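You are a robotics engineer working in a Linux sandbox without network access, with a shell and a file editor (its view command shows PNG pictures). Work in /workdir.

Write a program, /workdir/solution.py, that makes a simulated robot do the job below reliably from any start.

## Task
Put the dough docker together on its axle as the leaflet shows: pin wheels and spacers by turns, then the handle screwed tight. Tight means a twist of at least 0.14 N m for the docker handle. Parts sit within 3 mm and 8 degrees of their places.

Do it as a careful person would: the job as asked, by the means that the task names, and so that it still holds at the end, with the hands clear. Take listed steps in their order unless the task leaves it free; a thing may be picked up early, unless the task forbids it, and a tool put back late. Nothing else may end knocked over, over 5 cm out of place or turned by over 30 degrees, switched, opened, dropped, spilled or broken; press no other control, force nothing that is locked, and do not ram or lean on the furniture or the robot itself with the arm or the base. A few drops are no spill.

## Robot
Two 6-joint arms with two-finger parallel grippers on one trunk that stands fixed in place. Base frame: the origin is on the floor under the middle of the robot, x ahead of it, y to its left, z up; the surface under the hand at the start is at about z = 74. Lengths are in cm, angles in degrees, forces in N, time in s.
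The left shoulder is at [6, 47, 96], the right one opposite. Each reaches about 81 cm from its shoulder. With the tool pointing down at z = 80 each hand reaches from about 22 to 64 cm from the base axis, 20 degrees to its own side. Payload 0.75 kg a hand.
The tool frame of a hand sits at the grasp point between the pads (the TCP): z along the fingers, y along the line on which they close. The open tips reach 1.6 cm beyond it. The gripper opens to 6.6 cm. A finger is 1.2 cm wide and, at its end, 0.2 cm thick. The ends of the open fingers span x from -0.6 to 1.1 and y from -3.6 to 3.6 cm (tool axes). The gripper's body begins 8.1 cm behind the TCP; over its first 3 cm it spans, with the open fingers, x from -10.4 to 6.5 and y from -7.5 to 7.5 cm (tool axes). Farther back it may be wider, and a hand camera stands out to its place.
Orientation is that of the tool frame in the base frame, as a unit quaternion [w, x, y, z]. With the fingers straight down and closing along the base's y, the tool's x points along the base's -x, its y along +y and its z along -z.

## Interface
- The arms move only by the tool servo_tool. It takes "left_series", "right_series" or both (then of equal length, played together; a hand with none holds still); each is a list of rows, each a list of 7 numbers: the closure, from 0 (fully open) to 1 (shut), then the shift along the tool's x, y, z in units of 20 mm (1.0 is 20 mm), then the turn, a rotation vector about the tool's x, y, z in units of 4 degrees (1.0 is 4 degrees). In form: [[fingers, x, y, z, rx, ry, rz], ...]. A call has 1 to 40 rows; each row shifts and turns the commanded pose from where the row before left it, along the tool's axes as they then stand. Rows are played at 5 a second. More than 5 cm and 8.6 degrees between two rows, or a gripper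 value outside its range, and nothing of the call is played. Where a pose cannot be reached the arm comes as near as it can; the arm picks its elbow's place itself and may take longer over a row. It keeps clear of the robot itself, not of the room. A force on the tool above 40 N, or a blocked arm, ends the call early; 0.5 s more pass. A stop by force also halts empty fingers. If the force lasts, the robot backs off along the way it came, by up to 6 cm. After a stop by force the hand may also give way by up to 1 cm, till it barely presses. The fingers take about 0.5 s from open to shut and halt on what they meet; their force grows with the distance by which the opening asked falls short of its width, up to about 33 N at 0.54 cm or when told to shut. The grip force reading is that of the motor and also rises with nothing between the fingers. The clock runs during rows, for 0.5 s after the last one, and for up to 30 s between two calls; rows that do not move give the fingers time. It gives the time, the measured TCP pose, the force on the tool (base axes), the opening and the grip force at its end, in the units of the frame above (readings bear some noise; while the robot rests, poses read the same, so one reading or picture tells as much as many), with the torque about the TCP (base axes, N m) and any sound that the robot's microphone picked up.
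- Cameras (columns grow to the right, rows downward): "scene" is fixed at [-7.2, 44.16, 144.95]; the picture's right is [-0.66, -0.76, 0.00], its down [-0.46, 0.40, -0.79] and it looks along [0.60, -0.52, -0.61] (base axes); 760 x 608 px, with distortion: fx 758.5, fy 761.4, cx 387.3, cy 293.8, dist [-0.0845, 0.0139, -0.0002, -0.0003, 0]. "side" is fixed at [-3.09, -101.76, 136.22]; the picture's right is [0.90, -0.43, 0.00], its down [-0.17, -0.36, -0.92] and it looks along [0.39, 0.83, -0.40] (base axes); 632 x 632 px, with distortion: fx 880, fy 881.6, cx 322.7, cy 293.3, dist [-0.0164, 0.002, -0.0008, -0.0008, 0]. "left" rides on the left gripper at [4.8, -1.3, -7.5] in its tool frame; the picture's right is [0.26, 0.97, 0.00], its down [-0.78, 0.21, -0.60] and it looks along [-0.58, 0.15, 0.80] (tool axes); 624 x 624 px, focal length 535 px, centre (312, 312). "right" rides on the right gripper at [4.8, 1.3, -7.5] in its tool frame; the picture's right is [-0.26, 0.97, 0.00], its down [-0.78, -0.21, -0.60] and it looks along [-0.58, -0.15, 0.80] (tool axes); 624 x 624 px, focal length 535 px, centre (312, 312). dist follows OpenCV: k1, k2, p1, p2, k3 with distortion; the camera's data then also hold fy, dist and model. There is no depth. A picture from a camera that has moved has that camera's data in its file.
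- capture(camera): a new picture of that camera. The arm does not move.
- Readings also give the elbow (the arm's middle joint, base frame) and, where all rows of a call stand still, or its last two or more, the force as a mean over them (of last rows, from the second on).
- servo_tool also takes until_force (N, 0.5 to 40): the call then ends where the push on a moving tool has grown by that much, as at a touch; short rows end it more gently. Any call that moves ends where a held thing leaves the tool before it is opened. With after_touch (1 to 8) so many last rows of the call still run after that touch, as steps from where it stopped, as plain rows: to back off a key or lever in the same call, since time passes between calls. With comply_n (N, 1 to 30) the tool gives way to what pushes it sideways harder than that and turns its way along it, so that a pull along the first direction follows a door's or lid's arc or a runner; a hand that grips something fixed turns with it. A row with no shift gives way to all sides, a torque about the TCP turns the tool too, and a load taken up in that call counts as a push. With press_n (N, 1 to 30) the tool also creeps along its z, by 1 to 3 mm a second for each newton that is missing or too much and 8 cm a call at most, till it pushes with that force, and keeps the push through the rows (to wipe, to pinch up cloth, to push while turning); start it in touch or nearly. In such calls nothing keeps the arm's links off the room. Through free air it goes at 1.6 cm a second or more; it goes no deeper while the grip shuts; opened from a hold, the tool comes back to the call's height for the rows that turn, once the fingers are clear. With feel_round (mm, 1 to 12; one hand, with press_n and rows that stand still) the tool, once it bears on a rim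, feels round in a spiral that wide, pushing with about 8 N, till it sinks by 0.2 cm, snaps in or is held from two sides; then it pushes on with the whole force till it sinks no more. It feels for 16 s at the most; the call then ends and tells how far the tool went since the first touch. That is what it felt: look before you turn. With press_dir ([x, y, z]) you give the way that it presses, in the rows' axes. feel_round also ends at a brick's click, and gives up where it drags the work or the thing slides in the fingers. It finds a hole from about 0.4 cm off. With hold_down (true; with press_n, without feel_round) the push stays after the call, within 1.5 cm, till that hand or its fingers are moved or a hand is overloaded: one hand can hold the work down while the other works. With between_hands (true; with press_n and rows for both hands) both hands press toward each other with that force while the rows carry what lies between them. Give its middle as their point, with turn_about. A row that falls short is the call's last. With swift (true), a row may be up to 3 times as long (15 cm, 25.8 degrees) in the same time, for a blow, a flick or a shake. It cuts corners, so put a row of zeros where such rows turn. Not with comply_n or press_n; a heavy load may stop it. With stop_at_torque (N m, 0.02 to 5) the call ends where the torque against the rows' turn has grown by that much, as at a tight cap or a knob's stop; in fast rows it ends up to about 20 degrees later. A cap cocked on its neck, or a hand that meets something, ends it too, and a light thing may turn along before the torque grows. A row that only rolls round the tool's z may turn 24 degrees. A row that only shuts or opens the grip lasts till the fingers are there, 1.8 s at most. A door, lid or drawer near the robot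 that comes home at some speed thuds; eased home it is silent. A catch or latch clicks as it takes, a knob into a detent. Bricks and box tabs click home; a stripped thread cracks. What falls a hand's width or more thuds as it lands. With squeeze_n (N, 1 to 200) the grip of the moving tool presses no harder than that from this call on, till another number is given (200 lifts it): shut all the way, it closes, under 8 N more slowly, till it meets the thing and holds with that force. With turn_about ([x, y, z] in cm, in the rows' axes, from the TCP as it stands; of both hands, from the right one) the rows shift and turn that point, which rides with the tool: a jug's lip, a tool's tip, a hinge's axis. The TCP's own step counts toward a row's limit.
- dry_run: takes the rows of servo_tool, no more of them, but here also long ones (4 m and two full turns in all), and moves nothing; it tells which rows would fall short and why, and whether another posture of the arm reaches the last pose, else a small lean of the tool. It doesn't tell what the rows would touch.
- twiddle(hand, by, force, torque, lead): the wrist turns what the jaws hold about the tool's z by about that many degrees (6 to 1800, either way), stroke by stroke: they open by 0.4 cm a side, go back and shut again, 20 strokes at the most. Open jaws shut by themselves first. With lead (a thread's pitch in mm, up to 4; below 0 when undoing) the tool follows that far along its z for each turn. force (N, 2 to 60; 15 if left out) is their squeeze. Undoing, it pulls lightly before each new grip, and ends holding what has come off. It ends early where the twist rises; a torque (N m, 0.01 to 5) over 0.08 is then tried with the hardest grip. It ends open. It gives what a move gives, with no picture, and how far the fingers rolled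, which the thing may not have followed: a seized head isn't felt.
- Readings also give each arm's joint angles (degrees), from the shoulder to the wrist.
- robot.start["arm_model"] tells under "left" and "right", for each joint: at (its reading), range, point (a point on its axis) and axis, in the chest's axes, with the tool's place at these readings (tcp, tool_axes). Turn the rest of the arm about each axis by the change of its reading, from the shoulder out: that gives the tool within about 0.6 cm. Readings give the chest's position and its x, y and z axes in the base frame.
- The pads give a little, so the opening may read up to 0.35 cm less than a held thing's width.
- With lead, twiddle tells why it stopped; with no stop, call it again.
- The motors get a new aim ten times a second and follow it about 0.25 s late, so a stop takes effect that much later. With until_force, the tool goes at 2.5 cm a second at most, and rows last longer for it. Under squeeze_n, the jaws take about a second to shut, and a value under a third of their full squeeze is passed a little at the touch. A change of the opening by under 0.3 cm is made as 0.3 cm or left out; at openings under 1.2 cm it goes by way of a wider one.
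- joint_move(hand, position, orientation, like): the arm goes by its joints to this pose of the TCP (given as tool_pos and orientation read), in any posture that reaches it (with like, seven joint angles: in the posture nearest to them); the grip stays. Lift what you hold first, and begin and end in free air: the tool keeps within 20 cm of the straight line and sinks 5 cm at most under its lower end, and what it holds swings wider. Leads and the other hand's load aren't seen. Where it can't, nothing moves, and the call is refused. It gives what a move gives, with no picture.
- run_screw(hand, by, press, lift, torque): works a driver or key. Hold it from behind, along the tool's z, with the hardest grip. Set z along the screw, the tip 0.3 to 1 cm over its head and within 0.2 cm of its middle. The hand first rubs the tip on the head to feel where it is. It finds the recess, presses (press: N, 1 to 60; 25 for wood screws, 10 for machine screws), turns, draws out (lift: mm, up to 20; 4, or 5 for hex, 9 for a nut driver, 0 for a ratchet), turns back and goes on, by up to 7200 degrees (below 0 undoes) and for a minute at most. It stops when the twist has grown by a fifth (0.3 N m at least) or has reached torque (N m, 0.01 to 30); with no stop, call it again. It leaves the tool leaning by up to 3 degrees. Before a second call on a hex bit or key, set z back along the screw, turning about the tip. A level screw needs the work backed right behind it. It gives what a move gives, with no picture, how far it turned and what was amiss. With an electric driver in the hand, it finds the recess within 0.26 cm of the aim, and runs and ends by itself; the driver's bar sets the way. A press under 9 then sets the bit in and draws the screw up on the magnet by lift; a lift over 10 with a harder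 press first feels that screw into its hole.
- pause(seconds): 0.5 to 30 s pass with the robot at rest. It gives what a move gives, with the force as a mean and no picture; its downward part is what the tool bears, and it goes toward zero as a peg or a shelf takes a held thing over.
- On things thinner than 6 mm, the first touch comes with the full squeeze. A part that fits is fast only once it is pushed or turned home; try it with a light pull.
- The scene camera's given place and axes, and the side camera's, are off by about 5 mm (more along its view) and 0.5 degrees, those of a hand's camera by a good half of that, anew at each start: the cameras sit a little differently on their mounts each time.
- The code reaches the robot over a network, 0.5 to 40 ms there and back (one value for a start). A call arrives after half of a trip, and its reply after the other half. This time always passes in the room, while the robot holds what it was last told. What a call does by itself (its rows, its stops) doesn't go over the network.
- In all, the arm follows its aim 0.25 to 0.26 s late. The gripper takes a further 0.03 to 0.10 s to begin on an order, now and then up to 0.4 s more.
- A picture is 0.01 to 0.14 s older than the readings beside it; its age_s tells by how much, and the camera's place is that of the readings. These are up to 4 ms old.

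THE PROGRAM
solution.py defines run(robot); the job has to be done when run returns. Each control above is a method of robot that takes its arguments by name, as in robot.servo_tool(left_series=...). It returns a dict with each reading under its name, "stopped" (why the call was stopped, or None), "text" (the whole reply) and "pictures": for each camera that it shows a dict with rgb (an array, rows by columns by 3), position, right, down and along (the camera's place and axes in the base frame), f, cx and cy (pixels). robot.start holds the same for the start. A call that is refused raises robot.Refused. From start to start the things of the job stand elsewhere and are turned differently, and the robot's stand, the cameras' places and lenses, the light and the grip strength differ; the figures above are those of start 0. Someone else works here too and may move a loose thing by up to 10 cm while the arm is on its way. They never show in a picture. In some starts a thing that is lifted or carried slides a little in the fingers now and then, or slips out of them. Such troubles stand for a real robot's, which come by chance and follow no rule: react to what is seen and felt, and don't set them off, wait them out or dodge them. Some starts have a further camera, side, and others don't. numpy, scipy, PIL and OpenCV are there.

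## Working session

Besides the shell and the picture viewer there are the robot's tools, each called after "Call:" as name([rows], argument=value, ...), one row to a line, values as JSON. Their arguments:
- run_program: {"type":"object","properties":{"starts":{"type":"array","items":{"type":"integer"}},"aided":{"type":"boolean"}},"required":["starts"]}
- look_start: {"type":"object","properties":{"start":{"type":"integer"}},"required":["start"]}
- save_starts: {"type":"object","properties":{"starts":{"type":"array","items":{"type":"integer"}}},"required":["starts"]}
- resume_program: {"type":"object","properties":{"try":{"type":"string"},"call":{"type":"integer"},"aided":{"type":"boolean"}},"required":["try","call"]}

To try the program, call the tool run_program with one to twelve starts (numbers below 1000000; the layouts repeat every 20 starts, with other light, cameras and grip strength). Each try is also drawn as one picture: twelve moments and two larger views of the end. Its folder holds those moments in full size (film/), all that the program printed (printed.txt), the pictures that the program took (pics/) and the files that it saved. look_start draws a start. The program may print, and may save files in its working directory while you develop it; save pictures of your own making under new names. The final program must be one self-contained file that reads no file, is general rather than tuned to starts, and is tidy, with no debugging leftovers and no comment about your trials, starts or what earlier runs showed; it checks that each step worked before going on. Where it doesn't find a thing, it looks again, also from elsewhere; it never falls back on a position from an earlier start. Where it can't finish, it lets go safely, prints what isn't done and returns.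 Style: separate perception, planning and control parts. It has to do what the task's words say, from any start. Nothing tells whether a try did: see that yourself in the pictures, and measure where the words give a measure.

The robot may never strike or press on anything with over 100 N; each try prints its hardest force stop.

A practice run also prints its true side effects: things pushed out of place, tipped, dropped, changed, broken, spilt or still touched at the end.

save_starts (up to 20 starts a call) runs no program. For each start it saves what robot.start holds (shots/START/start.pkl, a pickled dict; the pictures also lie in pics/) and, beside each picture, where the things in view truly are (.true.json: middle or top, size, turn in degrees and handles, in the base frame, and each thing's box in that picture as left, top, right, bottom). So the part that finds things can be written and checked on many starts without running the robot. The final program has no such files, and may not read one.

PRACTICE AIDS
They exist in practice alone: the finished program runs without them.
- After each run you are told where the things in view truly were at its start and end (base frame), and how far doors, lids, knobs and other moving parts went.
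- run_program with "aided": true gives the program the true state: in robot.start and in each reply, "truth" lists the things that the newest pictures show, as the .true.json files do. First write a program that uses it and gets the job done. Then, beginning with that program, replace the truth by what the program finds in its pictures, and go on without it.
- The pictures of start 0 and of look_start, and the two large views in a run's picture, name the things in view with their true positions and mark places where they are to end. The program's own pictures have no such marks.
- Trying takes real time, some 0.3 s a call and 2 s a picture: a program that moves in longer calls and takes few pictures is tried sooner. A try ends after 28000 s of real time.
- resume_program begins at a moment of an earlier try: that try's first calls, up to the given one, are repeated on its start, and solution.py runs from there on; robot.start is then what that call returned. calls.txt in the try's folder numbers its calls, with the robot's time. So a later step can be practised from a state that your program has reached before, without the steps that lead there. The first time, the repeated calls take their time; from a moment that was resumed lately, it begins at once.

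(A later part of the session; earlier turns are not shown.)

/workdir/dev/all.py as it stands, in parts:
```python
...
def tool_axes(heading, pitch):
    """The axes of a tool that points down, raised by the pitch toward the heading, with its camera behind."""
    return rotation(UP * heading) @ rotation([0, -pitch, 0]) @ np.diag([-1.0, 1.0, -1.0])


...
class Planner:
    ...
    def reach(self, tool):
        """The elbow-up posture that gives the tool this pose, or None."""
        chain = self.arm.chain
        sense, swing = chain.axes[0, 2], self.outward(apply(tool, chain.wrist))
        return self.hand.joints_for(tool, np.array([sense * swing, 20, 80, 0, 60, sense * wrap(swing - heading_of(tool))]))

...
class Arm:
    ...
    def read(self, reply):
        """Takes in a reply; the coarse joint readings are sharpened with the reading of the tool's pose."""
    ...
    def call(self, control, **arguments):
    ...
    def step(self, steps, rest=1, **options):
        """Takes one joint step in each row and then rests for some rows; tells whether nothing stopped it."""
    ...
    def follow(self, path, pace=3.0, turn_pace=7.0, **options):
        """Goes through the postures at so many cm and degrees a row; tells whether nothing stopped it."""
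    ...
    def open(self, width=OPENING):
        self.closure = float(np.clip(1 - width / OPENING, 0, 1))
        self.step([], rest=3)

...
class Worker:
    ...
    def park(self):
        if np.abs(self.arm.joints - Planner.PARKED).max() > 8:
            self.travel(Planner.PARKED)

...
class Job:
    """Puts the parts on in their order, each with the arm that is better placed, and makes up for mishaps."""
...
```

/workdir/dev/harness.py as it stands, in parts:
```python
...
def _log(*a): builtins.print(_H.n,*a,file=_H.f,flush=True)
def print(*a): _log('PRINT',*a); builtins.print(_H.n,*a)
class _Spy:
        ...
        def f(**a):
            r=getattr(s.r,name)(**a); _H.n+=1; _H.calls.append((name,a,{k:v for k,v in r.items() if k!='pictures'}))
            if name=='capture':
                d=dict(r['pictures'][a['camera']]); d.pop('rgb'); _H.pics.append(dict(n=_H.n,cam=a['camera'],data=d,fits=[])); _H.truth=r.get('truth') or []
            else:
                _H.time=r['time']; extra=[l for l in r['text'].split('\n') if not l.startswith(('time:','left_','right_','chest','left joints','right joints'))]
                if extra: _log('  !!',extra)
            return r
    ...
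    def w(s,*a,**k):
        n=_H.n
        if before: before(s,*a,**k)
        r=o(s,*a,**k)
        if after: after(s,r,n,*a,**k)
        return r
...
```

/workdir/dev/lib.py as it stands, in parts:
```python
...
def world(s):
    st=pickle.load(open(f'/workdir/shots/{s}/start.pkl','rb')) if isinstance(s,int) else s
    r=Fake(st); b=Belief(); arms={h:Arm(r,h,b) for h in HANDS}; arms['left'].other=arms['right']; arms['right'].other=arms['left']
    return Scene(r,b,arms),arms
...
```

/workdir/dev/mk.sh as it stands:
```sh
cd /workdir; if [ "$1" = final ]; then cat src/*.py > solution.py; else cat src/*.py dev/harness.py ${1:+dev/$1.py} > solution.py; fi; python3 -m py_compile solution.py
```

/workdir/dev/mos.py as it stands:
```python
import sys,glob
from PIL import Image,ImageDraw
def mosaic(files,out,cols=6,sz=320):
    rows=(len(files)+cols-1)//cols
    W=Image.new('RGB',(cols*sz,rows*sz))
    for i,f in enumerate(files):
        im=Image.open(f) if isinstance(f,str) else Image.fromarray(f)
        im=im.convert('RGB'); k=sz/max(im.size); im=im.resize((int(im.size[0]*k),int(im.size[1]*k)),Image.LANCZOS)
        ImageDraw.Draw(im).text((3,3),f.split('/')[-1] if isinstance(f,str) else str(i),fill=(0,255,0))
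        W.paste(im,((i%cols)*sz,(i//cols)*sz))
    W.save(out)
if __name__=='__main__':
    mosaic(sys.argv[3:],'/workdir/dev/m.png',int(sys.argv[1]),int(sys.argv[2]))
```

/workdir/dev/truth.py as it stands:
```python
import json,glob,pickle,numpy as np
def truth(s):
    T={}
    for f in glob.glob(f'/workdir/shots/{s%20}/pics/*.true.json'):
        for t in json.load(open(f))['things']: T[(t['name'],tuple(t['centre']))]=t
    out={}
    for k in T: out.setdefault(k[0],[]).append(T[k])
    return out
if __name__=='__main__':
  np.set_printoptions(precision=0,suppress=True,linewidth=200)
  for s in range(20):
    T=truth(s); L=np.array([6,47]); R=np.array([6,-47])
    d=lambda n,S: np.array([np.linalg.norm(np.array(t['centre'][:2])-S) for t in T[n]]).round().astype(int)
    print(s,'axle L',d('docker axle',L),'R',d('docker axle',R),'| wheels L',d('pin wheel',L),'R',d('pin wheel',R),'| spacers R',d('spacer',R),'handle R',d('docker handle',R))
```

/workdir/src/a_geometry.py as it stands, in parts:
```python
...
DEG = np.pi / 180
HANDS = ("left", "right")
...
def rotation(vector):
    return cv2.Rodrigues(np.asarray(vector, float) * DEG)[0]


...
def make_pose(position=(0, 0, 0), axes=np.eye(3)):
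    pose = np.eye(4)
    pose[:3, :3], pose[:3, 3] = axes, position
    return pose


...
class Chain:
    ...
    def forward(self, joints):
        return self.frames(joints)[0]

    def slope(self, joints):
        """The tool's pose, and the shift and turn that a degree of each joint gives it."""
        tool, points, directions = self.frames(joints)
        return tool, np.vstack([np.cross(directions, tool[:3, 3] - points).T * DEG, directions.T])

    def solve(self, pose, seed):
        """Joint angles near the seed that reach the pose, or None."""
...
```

```bash
cd /workdir; for r in runs/011*; do grep -E "NOT|!!|PRINT|THREAD|TIGHTEN|END|PICK|cand" $r/log.txt | cut -c1-170; done
```

```text
3    cand scene axle's stand False [0.7]
3    cand scene pin wheel False [0.72, 0.7, 0.69, 0.67, 0.64]
3    cand scene spacer False [0.76, 0.76, 0.75, 0.73]
4    NOT side pin wheel loose 0.33 sh 1.00 sur -1 [46.5  10.44 76.02] lean 0.7 yaw 1.3 TRUE [45.1, 10.3, 76.7] -89.0 0
6    cand left handle False [0.72, 0.53]
11 PICK right pin wheel [36.96 13.59 76.65] lean 0.1 yaw 20.0 pitch 30 turn 2 real 54
49 THREAD pin wheel True [0. 0. 0.] [ 0.06 -0.02 -0.81]
60 PICK right spacer [ 40.92 -22.39  76.39] lean 0.5 yaw -0.0 pitch 15 turn -35 real 142
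82 THREAD spacer True [0. 0. 0.] [ 0.02  0.02 -0.52]
92 PICK right pin wheel [28.75 16.74 76.66] lean 0.3 yaw 8.7 pitch 30 turn 13 real 205
124 THREAD pin wheel True [0. 0. 0.] [ 0.15  0.01 -0.6 ]
134 PICK right spacer [ 33.58 -20.94  76.39] lean 1.3 yaw -0.0 pitch 8 turn 2 real 275
144    NOT right axle fixed 0.00 sh 0.00 sur -1 [40.52 -5.43 94.94] lean 0.0 yaw -0.2 TRUE [40.5, -5.5, 84.9] -90.0 0
152 THREAD spacer True [0. 0. 0.] [ 0.06  0.   -0.68]
161 PICK right pin wheel [45.15 10.37 76.69] lean 0.3 yaw 0.8 pitch 35 turn -10 real 323
181 THREAD pin wheel True [0. 0. 0.] [ 0.05 -0.01 -0.7 ]
190 PICK right spacer [ 39.34 -30.33  76.41] lean 0.3 yaw -0.0 pitch 15 turn -57 real 379
208    NOT right axle fixed 0.00 sh 0.00 sur -1 [40.56 -5.44 94.94] lean 0.0 yaw -0.1 TRUE [40.5, -5.5, 84.9] -90.0 0
216 THREAD spacer True [0. 0. 0.] [-0.04 -0.08 -0.77]
225 PICK left pin wheel [44.45 20.46 76.68] lean 0.3 yaw 22.7 pitch 22 turn 42 real 446
263 THREAD pin wheel True [0. 0. 0.] [ 0.17 -0.26 -0.49]
272 PICK right spacer [ 32.02 -28.89  76.43] lean 0.3 yaw 0.1 pitch 15 turn -65 real 536
293 THREAD spacer True [0. 0. 0.] [-0.08  0.08 -0.66]
301 PICK left pin wheel [36.28 23.66 76.7 ] lean 0.3 yaw 11.6 pitch 22 turn -56 real 596
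335 THREAD pin wheel True [0. 0. 0.] [ 0.05  0.02 -0.87]
343 PICK right handle [ 48.56 -28.25  79.69] lean 0.4 yaw 78.4 pitch 15 turn -35 real 668
355    NOT right axle fixed 0.00 sh 0.00 sur -1 [40.63 -5.51 94.94] lean 0.0 yaw -0.1 TRUE [40.5, -5.5, 84.9] -90.0 0
369 THREAD handle True [0. 0. 0.] [-0.15 -0.05 -0.83]
464   !! ['stopped in row 7 (right hand): the torque grew by the amount asked; the commanded pose is now the measured one']
473 TIGHTEN True friction 0.06 [0.09, 0.23, 0.22, 0.25, 0.26, 0.26, 0.3, 0.28, 0.75] -10.9
478 PRINT The dough docker is put together and its handle is tight.
478 END robot time 832.9 real 1362 cpu 80 pics 76
3    cand scene axle's stand False [0.72]
3    cand scene pin wheel False [0.61, 0.6, 0.57, 0.57, 0.55]
3    cand scene spacer False [0.84]
4    NOT side pin wheel loose 0.40 sh 1.00 sur -1 [37.69 13.78 75.89] lean 0.8 yaw 18.1 TRUE [37.9, 13.2, 76.7] -72.0 0
4    NOT side pin wheel loose 0.12 sh 0.90 sur -1 [46.48 14.75 75.95] lean 0.5 yaw -1.1 TRUE [46.6, 14.2, 76.7] -61.0 0
4    NOT side pin wheel loose 0.38 sh 1.00 sur -1 [32.16 22.48 75.86] lean 1.0 yaw 9.8 TRUE [32.4, 21.8, 76.7] -50.0 0
4    NOT side pin wheel loose 0.36 sh 1.00 sur -1 [28.89 12.78 75.84] lean 0.3 yaw 7.3 TRUE [29.2, 12.1, 76.7] -83.0 0
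4    NOT side pin wheel loose 0.33 sh 1.00 sur -1 [40.96 23.45 75.89] lean 0.7 yaw 20.6 TRUE [41.2, 22.8, 76.7] -39.0 0
4    cand side spacer False [0.68, 0.62, 0.48]
6    cand left handle False [0.74]
11 PICK right pin wheel [29.28 12.33 76.62] lean 0.4 yaw 7.1 pitch 30 turn -16 real 51
24    NOT right axle fixed 0.46 sh 0.22 sur -1 [40.72 -0.43 94.96] lean 0.0 yaw 0.2 TRUE [40.5, -0.5, 84.9] -90.0 0
39 THREAD pin wheel True [0. 0. 0.] [ 0.2   0.32 -0.51]
50 PICK right spacer [ 44.59 -15.53  76.39] lean 0.2 yaw -0.0 pitch 15 turn -9 real 125
81 THREAD spacer True [0. 0. 0.] [ 0.19  0.04 -0.74]
91 PICK right pin wheel [38.16 13.2  76.75] lean 0.1 yaw 18.4 pitch 35 turn -29 real 201
129 THREAD pin wheel False [0. 0. 0.] [ 0.01 -0.09  0.91]
153 THREAD pin wheel True [0. 0. 0.] [-0.13  0.14 -1.1 ]
163 PICK right spacer [ 44.11 -23.57  76.38] lean 0.1 yaw -0.0 pitch 15 turn -17 real 305
200 THREAD spacer True [0. 0. 0.] [ 0.17  0.14 -0.4 ]
211 PICK left pin wheel [47.05 14.26 76.67] lean 0.1 yaw -0.6 pitch 22 turn 23 real 380
220    NOT left axle fixed 0.00 sh 0.00 sur -1 [40.94 -0.44 94.94] lean 0.0 yaw -0.4 TRUE [40.5, -0.5, 84.9] -90.0 0
237 THREAD pin wheel True [0. 0. 0.] [-0.18  0.08 -1.01]
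246 PICK left spacer [ 37.17 -15.18  76.4 ] lean 0.5 yaw -0.1 pitch 35 turn 18 real 447
281 THREAD spacer True [0. 0. 0.] [ 0.06 -0.16 -0.44]
289 PICK left pin wheel [41.47 22.83 76.65] lean 0.1 yaw 21.3 pitch 15 turn 41 real 527
309 THREAD pin wheel False [0. 0. 0.] [-0.14 -0.09  1.61]
326 THREAD pin wheel True [0. 0. 0.] [-0.05  0.07 -0.86]
335 PICK right spacer [ 36.59 -23.12  76.41] lean 0.5 yaw -0.0 pitch 15 turn -38 real 617
364 THREAD spacer True [0. 0. 0.] [-0.07  0.08 -0.75]
373 PICK left pin wheel [32.66 21.72 76.69] lean 0.2 yaw 10.2 pitch 22 turn 69 real 689
412 THREAD pin wheel False [0. 0. 0.] [0.   0.04 1.59]
426 THREAD pin wheel True [0. 0. 0.] [-0.03  0.01 -0.82]
434 PICK right handle [ 52.82 -20.17  79.67] lean 0.4 yaw 86.6 pitch 15 turn -33 real 795
446    NOT right axle fixed 0.00 sh 0.00 sur -1 [40.85 -0.47 94.94] lean 0.1 yaw -1.2 TRUE [40.5, -0.5, 84.9] -90.0 0
470 THREAD handle True [0. 0. 0.] [ 0.17  0.08 -0.44]
573   !! ['stopped in row 7 (right hand): the torque grew by the amount asked; the commanded pose is now the measured one']
580 TIGHTEN True friction 0.07 [0.14, 0.26, 0.29, 0.32, 0.25, 0.33, 0.79] -1.2
585 PRINT The dough docker is put together and its handle is tight.
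585 END robot time 915.2 real 1481 cpu 72 pics 85
```

View /workdir/runs/011_start24/film.png

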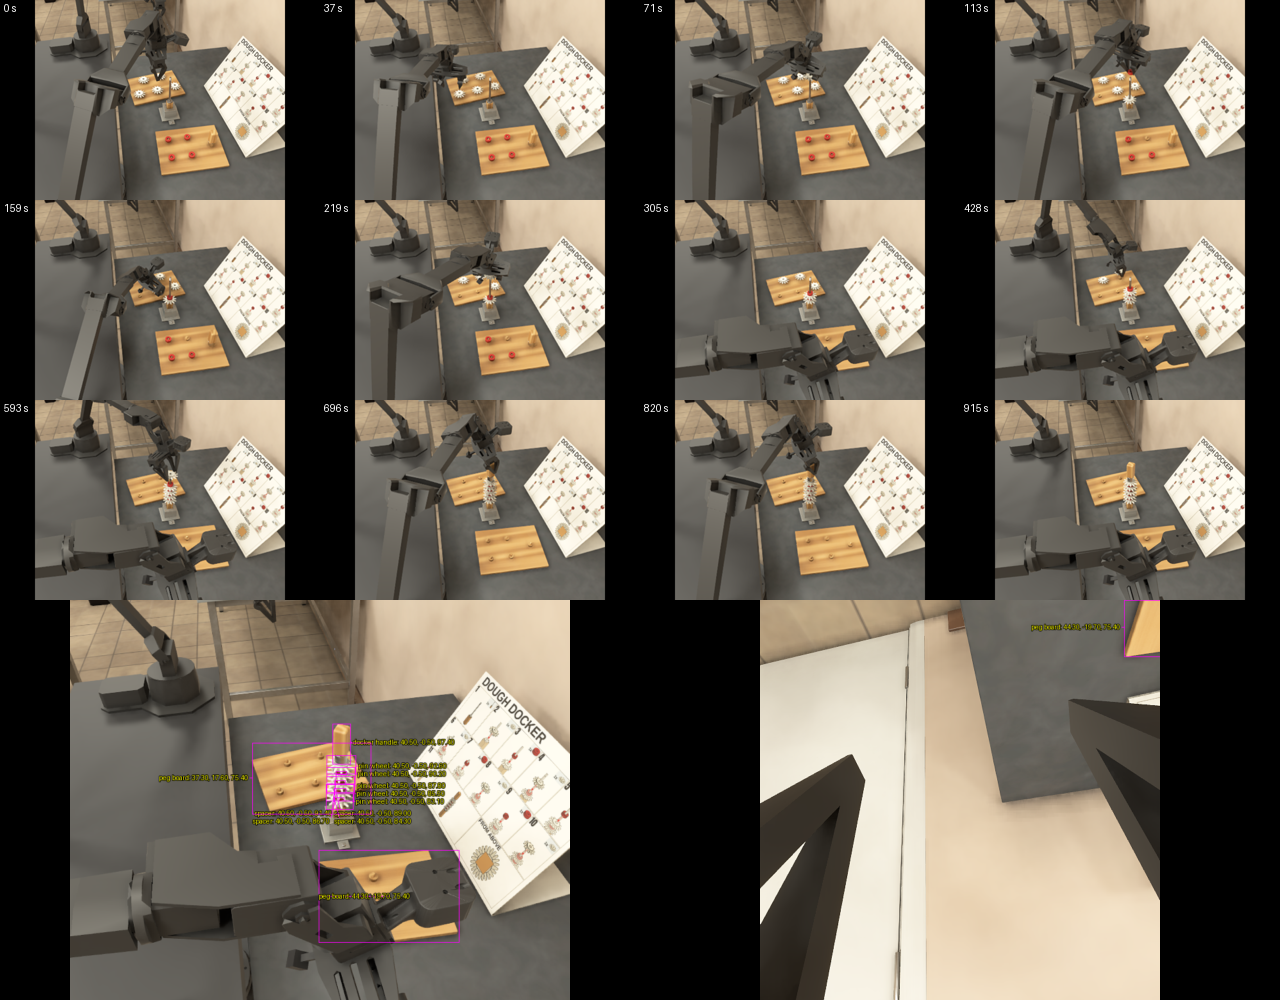

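```bash
cd /workdir && ls -l --time-style=full-iso solution.py runs/011_start2*/film.png | cut -c24-; awk '($1>=104&&$1<=130)||($1>=298&&$1<=310)||($1>=400&&$1<=432)' runs/011_start24/log.txt | cut -c1-175; tail -12 runs/011_start24/log.txt | cut -c1-175
```

```text
t 1048523 1970-01-01 00:00:00.000000000 +0000 runs/011_start23/film.png
t 1144517 1970-01-01 00:00:00.000000000 +0000 runs/011_start24/film.png
t   79113 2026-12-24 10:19:01.820680800 +0000 solution.py
104    settle 7 True [ 0.03  0.03 -0.05  0.14 -0.09  0.18]
105    shut 5.18
106    glide True [ 0.03 -0.07 -0.29 -0.13 -0.19  0.01] F [ 3.2  6.6 -1.6] w 5.18
107    see right pin wheel held 0.74 sh 0.96 sur 5 [38.19 13.27 79.05] lean 0.7 yaw 17.3 TRUE [37.9, 13.1, 79.0] -73.0 1
107    path right [[36, 6, 101], [36, -2, 102], [36, -2, 98]] [ 53.  16.  92.   9.  39. -11.]
109    see right pin wheel held 0.74 sh 0.96 sur 0 [36.63 -2.1  97.94] lean 0.4 yaw 45.1 TRUE [36.2, -2.3, 97.9] -45.0 0
109    see right axle fixed 0.95 sh 0.28 sur 1 [40.83 -0.39 94.96] lean 0.0 yaw 0.2 TRUE [40.5, -0.5, 84.9] -90.0 0
109    path right [[36, -2, 102], [41, -1, 98]] [ 50.  23.  80.  12.  45. -15.]
111    see right pin wheel held 0.77 sh 0.96 sur 0 [40.65 -0.54 97.35] lean 0.7 yaw 45.3 TRUE [40.3, -0.7, 97.4] -45.0 1
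111    see right axle fixed 0.88 sh 0.31 sur 1 [40.83 -0.39 94.96] lean 0.1 yaw 0.1 TRUE [40.5, -0.5, 84.9] -90.0 0
112    glide True [ 0.34  0.07  0.39  0.04 -0.78 -0.12] F [ 0.5 -0.2  1.3] w 5.18
113    glide True [-0.16 -0.05 -0.2   0.05  0.51 -0.08] F [-1.2 -0.4  0.4] w 5.18
116    settle 3 True [-0.02 -0.06  0.03  0.06  0.45  0.  ]
126    settle 10 False [ 0.19  0.    0.15  0.44 -0.11 -0.11]
127    glide False [ 0.33  0.33  0.82  1.34 -0.53 -0.32] F [0.8 0.5 8.4] w 5.18
128    see right pin wheel held 0.75 sh 0.96 sur 0 [41.17 -0.04 95.69] lean 1.7 yaw 44.9 TRUE [40.8, -0.2, 95.7] -45.0 2
129    glide False [-0.32 -0.43 -1.31 -1.73  0.87  0.48] F [-1.1  0.5 -2.1] w 5.18
129 THREAD pin wheel False [0. 0. 0.] [ 0.01 -0.09  0.91]
129    path right [[36, -2, 102], [36, -2, 98]] [ 53.  16.  91.   9.  40. -11.]
299    see left pin wheel held 0.74 sh 0.99 sur 0 [36.38  1.16 96.82] lean 0.8 yaw -45.4 TRUE [36.0, 1.2, 96.9] -106.0 1
299    see left pin wheel fixed 0.78 sh 0.28 sur 0 [40.88 -0.49 87.84] lean 0.1 yaw -31.0 TRUE [40.5, -0.5, 87.9] -91.0 0
299    path left [[36, 1, 101], [41, -1, 98]] [52. 40. 46.  5. 80. -7.]
301    see left pin wheel held 0.71 sh 0.99 sur 0 [41.35 -0.37 98.17] lean 0.2 yaw -45.3 TRUE [40.9, -0.4, 98.2] -105.0 0
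301    see left axle fixed 0.85 sh 0.15 sur 0 [40.89 -0.47 94.94] lean 0.0 yaw -0.4 TRUE [40.5, -0.5, 84.9] -90.0 0
301    see left pin wheel fixed 0.86 sh 0.29 sur 0 [40.86 -0.5  87.84] lean 0.1 yaw -31.1 TRUE [40.5, -0.5, 87.9] -91.0 0
302    glide True [-0.08 -0.   -0.19 -0.32 -0.01 -0.03] F [ 4.8 -5.3  0.8] w 5.34
303    glide True [-0.09  0.01 -0.18 -0.07 -0.26 -0.01] F [ 0.9 -0.9  1.7] w 5.34
305    settle 2 True [-0.04 -0.04 -0.06  0.38  0.06 -0.05]
306    settle 1 True [-0.02 -0.04  0.05  0.06 -0.17  0.  ]
307    glide True [-0.03 -0.1   0.42 -0.46 -0.36 -0.02] F [ 4.7 -4.8  0.6] w 5.34
308    see left pin wheel held 0.74 sh 0.99 sur 0 [40.86 -0.57 95.26] lean 0.6 yaw -45.4 TRUE [40.5, -0.6, 95.3] -105.0 1
309    glide True [-0.1   0.02 -0.21 -0.12  0.33  0.17] F [-3.2  4.  -2.2] w 5.34
309 THREAD pin wheel False [0. 0. 0.] [-0.14 -0.09  1.61]
309    path left [[37, 1, 102], [37, 1, 98]] [55. 29. 65.  4. 72. -4.]
409    settle 10 False [-0.02 -0.12 -0.12  0.5  -0.36 -0.58]
410    glide True [ 0.05 -0.22  0.66 -0.68 -0.32 -0.19] F [ 3.2 -3.9 -0.6] w 5.34
411    see left pin wheel held 0.72 sh 0.99 sur 0 [40.91 -0.7  95.5 ] lean 0.8 yaw -60.3 TRUE [40.6, -0.7, 95.5] -120.0 1
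412    glide True [-0.04  0.27 -0.48  0.5   0.34  0.35] F [ 0.6  0.2 -0.6] w 5.34
412 THREAD pin wheel False [0. 0. 0.] [0.   0.04 1.59]
412    path left [[36, 0, 102], [36, 0, 98]] [58. 27. 70. -3. 62. 17.]
414    see left pin wheel held 0.71 sh 0.99 sur 0 [36.24  0.08 97.13] lean 0.2 yaw -59.8 TRUE [35.9, 0.1, 97.1] -120.0 0
414    see left pin wheel fixed 0.73 sh 0.38 sur 0 [40.86 -0.45 90.24] lean 0.1 yaw -45.4 TRUE [40.6, -0.5, 90.2] -106.0 0
414    path left [[36, 0, 102], [41, -1, 98]] [54. 33. 58. -1. 67. 12.]
416    see left pin wheel held 0.69 sh 0.99 sur 0 [41.21 -0.37 97.98] lean 0.4 yaw -60.0 TRUE [40.9, -0.4, 98.0] -120.0 0
416    see left axle fixed 0.93 sh 0.15 sur 0 [40.85 -0.47 94.94] lean 0.1 yaw -0.2 TRUE [40.5, -0.5, 84.9] -90.0 0
416    see left pin wheel fixed 0.85 sh 0.26 sur 0 [40.85 -0.44 90.24] lean 0.2 yaw -45.4 TRUE [40.6, -0.5, 90.2] -106.0 0
417    glide True [-0.1  -0.34 -0.   -0.05 -0.33 -0.11] F [ 3.3 -4.8  1.5] w 5.34
418    glide True [-0.2  -0.23  0.09 -0.09 -0.3  -0.33] F [ 4.2 -5.   0.4] w 5.34
419    settle 1 True [-0.01  0.06 -0.04  0.19 -0.01 -0.06]
424    settle 5 True [ 0.04 -0.03  0.04 -0.06 -0.02 -0.2 ]
425    glide True [-0.02  0.01 -0.03 -0.12  0.15 -0.1 ] F [ 0.8 -1.6  1.6] w 5.34
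426    see left pin wheel held 0.72 sh 0.99 sur 0 [40.82 -0.45 94.81] lean 0.2 yaw -60.2 TRUE [40.5, -0.5, 94.8] -120.0 0
426 THREAD pin wheel True [0. 0. 0.] [-0.03  0.01 -0.82]
427    glide True [ 0.02 -0.01  0.   -0.24 -0.18 -0.3 ] F [ 0.2 -1.2  1.4] w 5.31
430    glide True [ 0.05  0.1   0.09 -0.22 -0.42  0.14] F [ 3.4 -4.9  0.1] w 6.59
431    see left pin wheel fixed 0.84 sh 0.90 sur 1 [40.86 -0.51 92.64] lean 0.0 yaw -63.8 TRUE [40.5, -0.5, 92.6] -124.0 0
431    see left axle fixed 0.83 sh 0.22 sur 1 [40.85 -0.47 94.94] lean 0.1 yaw -1.1 TRUE [40.5, -0.5, 84.9] -90.0 0
431    see left pin wheel fixed 0.84 sh 0.91 sur 0 [40.85 -0.5  92.64] lean 0.0 yaw -63.9 TRUE [40.5, -0.5, 92.6] -124.0 0
431    path left [[34, 8, 101], [34, 47, 104]] [  0. -28. 123.   0.  65.   0.]
432    path right [[47, -22, 90]] [30. 21. 93.  3. 55.  2.]
567    shut 2.5
568   stroke True 45.3 -44.8 T [-0.19 -0.04  0.08] F [-3.1 -6.3  0.2] 2.5
571    settle 1 True [-0.03 -0.01 -0.14 -0.13  0.21 -0.13]
572    shut 2.5
573   !! ['stopped in row 7 (right hand): the torque grew by the amount asked; the commanded pose is now the measured one']
573   stroke False 45.2 14.9 T [ 0.11 -0.13 -0.04] F [-2.5 -2.2  0.5] 2.5
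580 TIGHTEN True friction 0.07 [0.14, 0.26, 0.29, 0.32, 0.25, 0.33, 0.79] -1.2
583    glide True [-0.    0.02 -0.   -0.1   0.24 -0.13] F [ 0.6  1.  -1.4] w 6.59
584    see right handle fixed 0.95 sh 0.89 sur 3 [40.86 -0.44 97.24] lean 0.7 yaw 55.6 TRUE [40.5, -0.5, 97.4] -35.0 0
584    path right [[34, -9, 107], [34, -47, 104]] [  0. -28. 123.   0.  65.   0.]
585 PRINT The dough docker is put together and its handle is tight.
585 END robot time 915.2 real 1481 cpu 72 pics 85
```

```bash
cd /workdir/dev && cat > j1.py <<'E'
from lib import *
def series(run,h):
    L=pickle.load(open(glob.glob(f'/workdir/runs/{run}*')[0]+'/log.pkl','rb')); sc,arms=world(L['start']); a=arms[h]
    qc=a.joints-a.SAG; C=a.chain.forward(qc); out=[]
    for n,(name,arg,r) in enumerate(L['calls'],1):
        if name!='servo_tool' or h+'_series' not in arg: continue
        Q=[qc]
        for row in arg[h+'_series']:
            C=C@make_pose(np.array(row[1:4])*2,rotation(np.array(row[4:])*4)); qc=a.chain.solve(C,qc); Q.append(qc)
        q0=a.joints; a.read(r); T,S=a.chain.slope(a.joints); tau=S[:3].T@a.force/DEG/100+S[3:].T@a.torque
        out.append(dict(n=n,Q=np.array(Q),q0=q0,q=a.joints,tau=tau,raw=np.array(r[h+'_joint angles'])[a.chain.used],arg=arg,stopped=r['stopped'],T=T))
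        if r['stopped']: break
    return out
if __name__=='__main__':
    for e in series(sys.argv[1],sys.argv[2]):
        if int(sys.argv[3])<=e['n']<=int(sys.argv[4]): print(e['n'],len(e['Q'])-1,'cmd',(e['Q'][-1]-e['Q'][0]),'mv',(e['q']-e['q0']),'lag',(e['Q'][-1]-e['q'])[[0,1,2,4]],'tau',e['tau'][:3].round(1))
E
python3 j1.py 011_start24 right 112 127; python3 j1.py 011_start24 left 398 410
```

```text
112 3 cmd [ 0.02  0.49  1.05 -0.3  -1.87 -0.17] mv [-0.    0.56 -0.01 -1.   -1.77  0.2 ] lag [-0.1  -0.16 -0.2  -0.25] tau [-0.3 -0.7 -0.5]
113 3 cmd [ 0.04  0.24  1.41  1.1  -1.08 -0.62] mv [ 0.01  0.21  1.78  1.5  -1.13 -0.71] lag [-0.07 -0.13 -0.58 -0.2 ] tau [ 0.4 -0.3  0.1]
114 2 cmd [-0.12  0.17 -0.79  0.    0.    0.  ] mv [-0.02  0.24 -0.17  0.01  0.   -0.19] lag [-0.18 -0.2  -1.19 -0.2 ] tau [0.2 0.2 0.8]
115 2 cmd [-0.12 -0.   -0.17  0.    0.   -0.  ] mv [-0.05  0.02 -0.14 -0.01 -0.39  0.01] lag [-0.25 -0.22 -1.22  0.19] tau [ 0.4 -0.2  0.5]
116 2 cmd [-0.   -1.72  0.81  0.01 -0.02 -0.01] mv [-0.08 -0.17  0.01  0.1   0.59 -0.1 ] lag [-0.17 -1.77 -0.42 -0.42] tau [-0.1  0.7 -0.1]
117 2 cmd [ 0.54  1.68  0.38 -0.01 -0.79  0.01] mv [ 0.33  0.    0.51 -0.2  -1.39  0.1 ] lag [ 0.04 -0.09 -0.55  0.18] tau [-0.3 -1.  -0.8]
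118 2 cmd [-0.51  0.    0.27 -0.    0.    0.  ] mv [-0.32  0.14  0.09  0.1   0.37 -0.02] lag [-0.15 -0.23 -0.36 -0.19] tau [-0.2 -0.4  0.3]
119 2 cmd [ 0.34 -1.53 -0.01  0.01  0.   -0.  ] mv [-0.02 -0.05 -0.01  0.28 -0.18  0.01] lag [ 0.2  -1.71 -0.37 -0.  ] tau [-0.2 -0.  -1.1]
120 2 cmd [ 0.06 -0.05  0.1   0.   -0.   -0.  ] mv [-0.   -0.2   0.09  0.02 -0.02  0.01] lag [ 0.27 -1.56 -0.36  0.02] tau [-0.4  0.2 -0.7]
121 2 cmd [ 0.06  1.67  0.02 -0.   -0.01  0.  ] mv [ 0.13  0.15  0.03 -0.29  0.11 -0.  ] lag [ 0.2  -0.03 -0.37 -0.1 ] tau [-0.2 -0.6 -0.2]
122 2 cmd [ 0.    0.   -0.62  0.    0.    0.  ] mv [-0.01  0.09 -0.    0.09 -0.1  -0.01] lag [ 0.21 -0.12 -1.   -0.  ] tau [-0.2 -0.1  0.3]
123 2 cmd [-0.34 -1.5  -0.02  0.    0.01  0.  ] mv [-0.02 -0.19 -0.   -0.    0.19  0.  ] lag [-0.11 -1.44 -1.01 -0.19] tau [ 0.7  0.7 -0. ]
124 2 cmd [ 0.    1.58 -0.15 -0.   -0.01  0.  ] mv [ 0.02 -0.01  0.01 -0.   -0.38 -0.2 ] lag [-0.13  0.16 -1.18  0.18] tau [ 0.2 -0.1  0.4]
125 2 cmd [-0.   -0.01  0.98 -0.   -0.   -0.  ] mv [-0.16  0.19  0.61  0.09 -0.   -0.21] lag [ 0.03 -0.04 -0.82  0.18] tau [-0.6 -0.3  0.2]
126 2 cmd [ 0.27 -1.47 -1.09  0.01 -0.01 -0.01] mv [ 0.   -0.   -1.02 -0.18  0.3   0.22] lag [ 0.3  -1.5  -0.88 -0.12] tau [0.1 1.1 0.8]
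127 9 cmd [ 0.22  2.03  1.42 -0.11 -1.18 -0.06] mv [ 0.08  0.36  0.27  0.4  -1.61 -0.1 ] lag [0.44 0.17 0.27 0.31] tau [-0.2 -4.8 -3.5]
398 2 cmd [ 0.48 -0.01 -0.84 -0.01 -0.    0.  ] mv [-0.   -0.02  0.   -0.02  0.11 -0.  ] lag [ 0.32 -2.2  -1.16  0.09] tau [-0.3  0.7  0.3]
399 2 cmd [ 0.11  1.46 -0.5  -0.    0.03 -0.  ] mv [ 0.01  0.01 -0.4   0.13  0.01 -0.09] lag [ 0.42 -0.74 -1.25  0.11] tau [-0.4  0.8  1.7]
400 2 cmd [-0.    0.39 -0.02  0.    0.01 -0.  ] mv [ 0.02  0.2   0.02 -0.03 -0.49  0.01] lag [ 0.4  -0.55 -1.29  0.62] tau [-0.3 -0.1  0.2]
401 2 cmd [-0.    0.41 -0.48  0.    0.98 -0.  ] mv [ 0.02  0.6  -0.74 -0.08  1.45 -0.01] lag [ 0.38 -0.74 -1.03  0.15] tau [0.1 0.6 1.4]
402 2 cmd [ 0.   -0.   -0.14 -0.   -0.   -0.  ] mv [ 0.03  0.29 -0.46  0.01  0.15  0.  ] lag [ 0.35 -1.03 -0.71  0.  ] tau [-0.3  0.2  1.5]
403 2 cmd [ 0.   -1.32  0.87 -0.   -0.    0.  ] mv [ 0.   -0.   -0.01 -0.02  0.09  0.11] lag [ 0.35 -2.35  0.17 -0.09] tau [-0.3 -0.3 -0.9]
404 2 cmd [ 0.   -0.28  0.17 -0.   -0.    0.  ] mv [ 0.01 -0.08  0.11  0.03  0.11  0.  ] lag [ 0.34 -2.55  0.23 -0.2 ] tau [-0.1 -0.1 -1.1]
405 2 cmd [-0.5  -0.   -0.9   0.01  0.   -0.  ] mv [-0.   -0.09 -0.1  -0.01 -0.1  -0.  ] lag [-0.16 -2.46 -0.57 -0.1 ] tau [ 0.1  0.8 -0.3]
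406 2 cmd [-0.06  0.    0.86  0.    0.    0.  ] mv [-0.16 -0.19  0.39 -0.04 -0.12 -0.03] lag [-0.06 -2.27 -0.09  0.02] tau [ 0.1 -0.4 -0.7]
407 2 cmd [ 0.55  1.41 -0.84 -0.01  0.    0.  ] mv [ 0.26  0.14 -0.02 -0.27 -0.01  0.03] lag [ 0.23 -1.01 -0.91  0.04] tau [-0.3  0.3  1.3]
408 2 cmd [ 0.   -0.   -0.21 -0.   -0.   -0.  ] mv [ 0.04  0.07 -0.46 -0.02  0.21 -0.01] lag [ 0.19 -1.08 -0.66 -0.17] tau [0.2 0.7 1.6]
409 2 cmd [-0.37 -0.    0.73  0.01  0.   -0.  ] mv [ 0.01  0.03  0.41  0.01 -0.57  0.  ] lag [-0.19 -1.11 -0.33  0.4 ] tau [ 0.3 -0.3 -0.8]
410 7 cmd [-0.22 -1.54  1.76  0.38 -2.33  0.65] mv [-0.19 -0.37  1.07  0.59 -1.63  0.28] lag [-0.22 -2.28  0.36 -0.31] tau [-0.1  0.4 -0.8]
```

```bash
cd /workdir/dev && cat > j2.py <<'E'
from j1 import *
import matplotlib; matplotlib.use('Agg'); import matplotlib.pyplot as plt
S=[series(r,h) for r in('011_start23','011_start24') for h in HANDS]
rows=[]
for s in S:
    for a,e in zip(s,s[1:]):
        d=np.diff(e['Q'],axis=0); nz=(np.abs(d).max(1)>1e-3).sum()
        rows.append((nz,len(d)-nz,np.abs(d).max(),*((e['Q'][-1]-e['q'])-(a['Q'][-1]-a['q'])),*(e['Q'][-1]-e['Q'][0]),*(e['Q'][-1]-e['q'])))
R=np.array(rows)
for name,m in [('still',R[:,0]==0),('1 row <.15',(R[:,0]==1)&(R[:,2]<.15)),('1 row <.4',(R[:,0]==1)&(R[:,2]>.15)&(R[:,2]<.4)),('1 row <1',(R[:,0]==1)&(R[:,2]>.4)&(R[:,2]<1)),('1 row >1',(R[:,0]==1)&(R[:,2]>1)),('2-4',(R[:,0]>1)&(R[:,0]<5)),('5+ slow',(R[:,0]>4)&(R[:,2]<2.5)),('5+ fast',(R[:,0]>4)&(R[:,2]>2.5))]:
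    print(name,m.sum(),'sd dlag',R[m,3:9].std(0),'sd lag',R[m,18:21].std(0))
fig,ax=plt.subplots(4,4,figsize=(16,11))
for i,s in enumerate(S):
    for k,j in enumerate((0,1,2,4)):
        lag=np.array([(e['Q'][-1]-e['q'])[j] for e in s]); tau=np.array([e['tau'][j] for e in s]); mv=np.array([(e['q']-e['q0'])[j] for e in s])
        ax[i,k].scatter(lag,tau,c=np.where(mv>.06,'r',np.where(mv<-.06,'b','gray')),s=6); ax[i,k].set_ylim(-2.5,2.5) if j in(1,2) else None
plt.tight_layout(); plt.savefig('m.png',dpi=90)
E
python3 j2.py
```

```text
Traceback (most recent call last):
  File "/workdir/dev/j2.py", line 2, in <module>
    import matplotlib; matplotlib.use('Agg'); import matplotlib.pyplot as plt
    ^^^^^^^^^^^^^^^^^
ModuleNotFoundError: No module named 'matplotlib'
```

```bash
cd /workdir/dev && sed -i '/matplotlib/d; /^fig,ax/,$d' j2.py && cat >> j2.py <<'E'
for i,s in enumerate(S):
    for k,j in enumerate((0,1,2,4)):
        lag=np.array([(e['Q'][-1]-e['q'])[j] for e in s]); tau=np.array([e['tau'][j] for e in s]); mv=np.array([(e['q']-e['q0'])[j] for e in s]); one=np.array([len(e['Q'])==3 for e in s])
        p=one&(mv>.08); m=one&(mv<-.08)
        print(i,j,'pos %d %.2f+-%.2f tau %.2f+-%.2f | neg %d %.2f+-%.2f tau %.2f+-%.2f'%(p.sum(),lag[p].mean(),lag[p].std(),tau[p].mean(),tau[p].std(),m.sum(),lag[m].mean(),lag[m].std(),tau[m].mean(),tau[m].std()))
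E
python3 j2.py; python3 - <<'E'
import pickle,numpy as np
L=pickle.load(open('/workdir/runs/011_start24/log.pkl','rb'))
t=[(n,r['time']) for n,(c,a,r) in enumerate(L['calls'],1) if c=='servo_tool']
print([(b[0],round(b[1]-a[1],1)) for a,b in zip(t,t[1:]) if 110<b[0]<130])
E
```

```text
still 106 sd dlag [0.08 0.16 0.22 0.18 0.27 0.24] sd lag [0.23 0.37 0.35]
1 row <.15 26 sd dlag [0.07 0.21 0.36 0.08 0.3  0.11] sd lag [0.23 0.36 0.24]
1 row <.4 66 sd dlag [0.1  0.14 0.23 0.14 0.26 0.13] sd lag [0.22 0.39 0.27]
1 row <1 90 sd dlag [0.31 0.2  0.45 0.2  0.34 0.19] sd lag [0.22 0.37 0.29]
1 row >1 189 sd dlag [0.22 1.32 0.73 0.2  0.4  0.19] sd lag [0.18 0.47 0.24]
2-4 226 sd dlag [0.25 0.84 0.68 0.3  0.38 0.38] sd lag [0.29 0.35 0.41]
5+ slow 27 sd dlag [0.14 0.91 0.67 0.2  0.38 0.23] sd lag [0.22 0.32 0.24]
5+ fast 144 sd dlag [0.83 1.   1.2  2.09 1.09 7.52] sd lag [2.05 1.04 7.47]
0 0 pos 5 0.45+-0.11 tau 0.03+-0.26 | neg 7 -0.12+-0.08 tau 0.17+-0.31
0 1 pos 8 -1.50+-0.62 tau 0.20+-0.41 | neg 13 -2.59+-0.29 tau 0.16+-0.50
0 2 pos 17 0.25+-0.39 tau -0.46+-0.87 | neg 14 -0.10+-0.35 tau 0.72+-0.82
0 4 pos 16 -0.58+-0.25 tau -0.19+-0.79 | neg 16 -0.17+-0.28 tau -0.05+-0.79
1 0 pos 12 0.17+-0.15 tau -0.27+-0.44 | neg 31 -0.35+-0.21 tau 0.06+-0.23
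1 1 pos 37 -0.22+-0.33 tau -0.04+-0.46 | neg 19 -1.68+-0.51 tau 0.17+-0.35
1 2 pos 31 -0.42+-0.60 tau -0.82+-0.47 | neg 36 -1.37+-0.74 tau 1.00+-0.44
1 4 pos 39 0.10+-0.32 tau 0.29+-0.70 | neg 40 0.21+-0.33 tau -0.17+-0.63
2 0 pos 7 0.23+-0.05 tau -0.06+-0.15 | neg 8 -0.20+-0.07 tau -0.01+-0.24
2 1 pos 25 -0.83+-0.22 tau 0.27+-0.41 | neg 19 -2.38+-0.36 tau 0.17+-0.47
2 2 pos 29 0.08+-0.46 tau -0.86+-0.55 | neg 30 -0.83+-0.49 tau 1.06+-0.68
2 4 pos 28 -0.11+-0.30 tau 0.34+-0.81 | neg 34 0.01+-0.31 tau -0.27+-0.72
3 0 pos 19 0.22+-0.13 tau -0.05+-0.21 | neg 37 -0.19+-0.12 tau 0.04+-0.37
3 1 pos 46 -0.24+-0.25 tau 0.14+-0.58 | neg 41 -1.71+-0.28 tau 0.13+-0.52
3 2 pos 61 -0.68+-0.62 tau -0.86+-0.63 | neg 49 -1.20+-0.55 tau 1.08+-0.56
3 4 pos 58 0.10+-0.42 tau 0.10+-0.93 | neg 72 0.36+-0.47 tau -0.27+-0.78
[(112, 1.6), (113, 1.2), (114, 0.9), (115, 0.9), (116, 1.0), (117, 0.9), (118, 1.0), (119, 0.9), (120, 0.9), (121, 1.0), (122, 0.9), (123, 1.0), (124, 0.9), (125, 0.9), (126, 1.0), (127, 2.9), (129, 2.6)]
```

```bash
cd /workdir
cat > dev/y1.py <<'E'
def _run(robot):
    job=Job(robot); w=job.workers[1]; job.workers[0].park(); a=w.arm
    a.follow([w.planner.reach(make_pose([42,-15,104],tool_axes(42,25)))])
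    def rep(tag,f,n=30):
        Q=[]
        for i in range(n): f(); Q.append(a.joints)
        Q=np.array(Q); builtins.print(tag,'d1',np.diff(Q,axis=0).std(0),'d2',(Q[2:]-Q[:-2]).std(0),'sd',Q.std(0)); _log(tag,Q[:,4]-Q[:,4].mean(),Q[:,2]-Q[:,2].mean())
    rep('1',lambda:a.step([],rest=1),50); rep('2',lambda:a.step([],rest=2)); rep('6',lambda:a.step([],rest=6)); rep('p',lambda:a.call('pause',seconds=.5),8)
    rep('other',lambda:a.other.step([],rest=2),12)
E
sh dev/mk.sh y1
```

```text
(no output)
```

Call:
run_program(starts=[24], aided=true)

```text
start 24: the program ran to its end; ended at 142 s after 132 calls; force stops 0; side effects: none; picture: runs/012_start24/film.png
truly, at the start (base frame, cm): pin wheel middle [29.2, 12.1, 76.7], turned -83.0 degrees; spacer middle [36.7, -15.2, 76.5], turned -4.0 degrees; pin wheel middle [37.9, 13.2, 76.7], turned -72.0 degrees; spacer middle [36.2, -23.2, 76.5], turned -4.0 degrees; pin wheel middle [46.6, 14.2, 76.7], turned -61.0 degrees; spacer middle [44.2, -15.7, 76.5], turned -4.0 degrees; pin wheel middle [32.4, 21.8, 76.7], turned -50.0 degrees; spacer middle [43.7, -23.7, 76.5], turned -4.0 degrees; pin wheel middle [41.2, 22.8, 76.7], turned -39.0 degrees; docker handle middle [52.5, -20.2, 79.8], turned -94.0 degrees; docker axle middle [40.5, -0.5, 84.9], turned -90.0 degrees; peg board middle [37.4, 17.7, 75.4], turned -83.0 degrees; peg board middle [44.5, -19.7, 75.4], turned -94.0 degrees; docker leaflet middle [72.4, -6.5, 87.3], turned -87.0 degrees
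truly, at the end (base frame, cm): pin wheel middle [29.2, 12.1, 76.7], turned -83.0 degrees; spacer middle [36.7, -15.2, 76.5], turned -4.0 degrees; pin wheel middle [37.9, 13.2, 76.7], turned -72.0 degrees; spacer middle [36.2, -23.2, 76.5], turned -4.0 degrees; pin wheel middle [46.6, 14.2, 76.7], turned -61.0 degrees; spacer middle [44.2, -15.7, 76.5], turned -4.0 degrees; pin wheel middle [32.4, 21.8, 76.7], turned -50.0 degrees; spacer middle [43.7, -23.7, 76.5], turned -4.0 degrees; pin wheel middle [41.2, 22.8, 76.7], turned -39.0 degrees; docker handle middle [52.5, -20.2, 79.8], turned -94.0 degrees; docker axle middle [40.5, -0.5, 84.9], turned -90.0 degrees; peg board middle [44.5, -19.7, 75.4], turned -94.0 degrees; docker leaflet middle [72.4, -6.5, 87.3], turned -87.0 degrees; peg board middle [37.4, 17.7, 75.4], turned -83.0 degrees
1 d1 [0.01 0.01 0.02 0.   0.01 0.02] d2 [0.01 0.02 0.02 0.01 0.02 0.02] sd [0.03 0.14 0.12 0.01 0.03 0.05]
2 d1 [0.01 0.01 0.01 0.01 0.   0.01] d2 [0.01 0.02 0.01 0.02 0.01 0.01] sd [0.02 0.05 0.01 0.04 0.01 0.01]
6 d1 [0.   0.01 0.   0.   0.   0.  ] d2 [0.   0.01 0.01 0.   0.01 0.  ] sd [0.   0.03 0.01 0.01 0.01 0.  ]
p d1 [0.   0.01 0.01 0.   0.   0.  ] d2 [0.   0.01 0.01 0.   0.   0.  ] sd [0.01 0.01 0.01 0.   0.   0.  ]
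other d1 [0. 0. 0. 0. 0. 0.] d2 [0. 0. 0. 0. 0. 0.] sd [0. 0. 0. 0. 0. 0.]
```

```bash
cd /workdir; cat runs/012*/log.txt | cut -c1-400
```

```text
0    path left [[34, 47, 104]] [  0. -28. 123.   0.  65.   0.]
52 1 [ 0.    0.02  0.02  0.03  0.03  0.01  0.01  0.03  0.03  0.03  0.04  0.01  0.02  0.02  0.02  0.01  0.02  0.02  0.03  0.02  0.    0.    0.01  0.01  0.01  0.01  0.01  0.01  0.02  0.02  0.02  0.02  0.02  0.01  0.01  0.02
 -0.   -0.   -0.03 -0.02 -0.02 -0.03 -0.02 -0.02 -0.09 -0.09 -0.08 -0.08 -0.08 -0.08] [-0.27 -0.27 -0.26 -0.23 -0.23 -0.17 -0.17 -0.15 -0.14 -0.14 -0.13 -0.06 -0.05 -0.05 -0.05 -0.05 -0.04 -0.04 -0.04 -0.02  0.04  0.03  0.04  0.04  0.04  0.04  0.04  0.04  0.04  0.06  0.06  0.07  0.07  0.06  0.06  0.06
  0.06  0.05  0.11  0.11  0.11  0.13  0.14  0.13  0.16  0.16  0.16  0.16  0.16  0.16]
82 2 [ 0.01  0.01  0.01  0.01  0.01  0.01  0.01 -0.   -0.   -0.   -0.   -0.   -0.01 -0.01 -0.   -0.   -0.   -0.    0.    0.    0.    0.   -0.01 -0.01 -0.01 -0.01 -0.   -0.   -0.    0.  ] [-0.01 -0.01 -0.01 -0.01  0.02  0.02  0.01  0.01  0.01  0.01  0.01  0.01 -0.   -0.   -0.01 -0.01 -0.01 -0.01 -0.01 -0.01 -0.01  0.01  0.01  0.    0.    0.    0.    0.    0.   -0.01]
112 6 [ 0.01  0.01  0.01  0.01  0.01  0.01  0.01  0.01 -0.   -0.01 -0.01 -0.01 -0.01 -0.01 -0.01 -0.01 -0.01 -0.   -0.   -0.   -0.   -0.   -0.   -0.   -0.   -0.   -0.   -0.   -0.   -0.  ] [-0.   -0.01 -0.01 -0.01 -0.01 -0.01 -0.02 -0.02 -0.02 -0.01 -0.01  0.01  0.01  0.01  0.01  0.01  0.01  0.01  0.01  0.01  0.01  0.    0.    0.    0.    0.    0.    0.    0.    0.  ]
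120 p [ 0.  0.  0.  0. -0. -0. -0. -0.] [ 0.01  0.01  0.01  0.01 -0.01 -0.01 -0.01 -0.01]
132 other [-0.  0.  0.  0.  0.  0.  0.  0.  0.  0.  0.  0.] [-0.  0.  0.  0.  0.  0.  0.  0.  0. -0. -0. -0.]
132 END robot time 141.6 real 134 cpu 1 pics 0
```

```bash
cd /workdir && cat > dev/y1.py <<'E'
def _run(robot):
    job=Job(robot); w=job.workers[1]; job.workers[0].park(); a=w.arm
    home=w.planner.reach(make_pose([38,-25,112],tool_axes(35,15)))
    def rep(tag,step,rows,n=20,rest=1):
        a.follow([home-np.sign(step)*3,home]); Q=[a.joints]
        for i in range(n): a.step([np.array(step)/rows]*rows,rest=rest); Q.append(a.joints)
        D=np.diff(Q,axis=0); builtins.print(tag,'mean',D.mean(0),'sd',D.std(0)); _log(tag,'\n',D.T)
    if robot.start['right_tool_pos'][1]*100%2<1 or 1:
        k=[t for t in robot.start['truth'] if t['name']=='docker axle'][0]['centre'][1]>-3
    if k:
        rep('all.3',[.3,.3,.3,.3,-.3,.3],1); rep('all.3/5',[.3,.3,.3,.3,-.3,.3],5); rep('all.3/15',[.3,.3,.3,.3,-.3,.3],15,12)
    else:
        rep('roll',[0,0,0,0,0,.3],1,12); rep('wrist',[0,0,0,0,.3,0],1); rep('sh',[0,.25,0,0,0,0],1); rep('sh/6',[0,.25,0,0,0,0],6); rep('sh rest0',[0,.25,0,0,0,0],1,rest=0)
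E
sh dev/mk.sh y1
```

```text
(no output)
```

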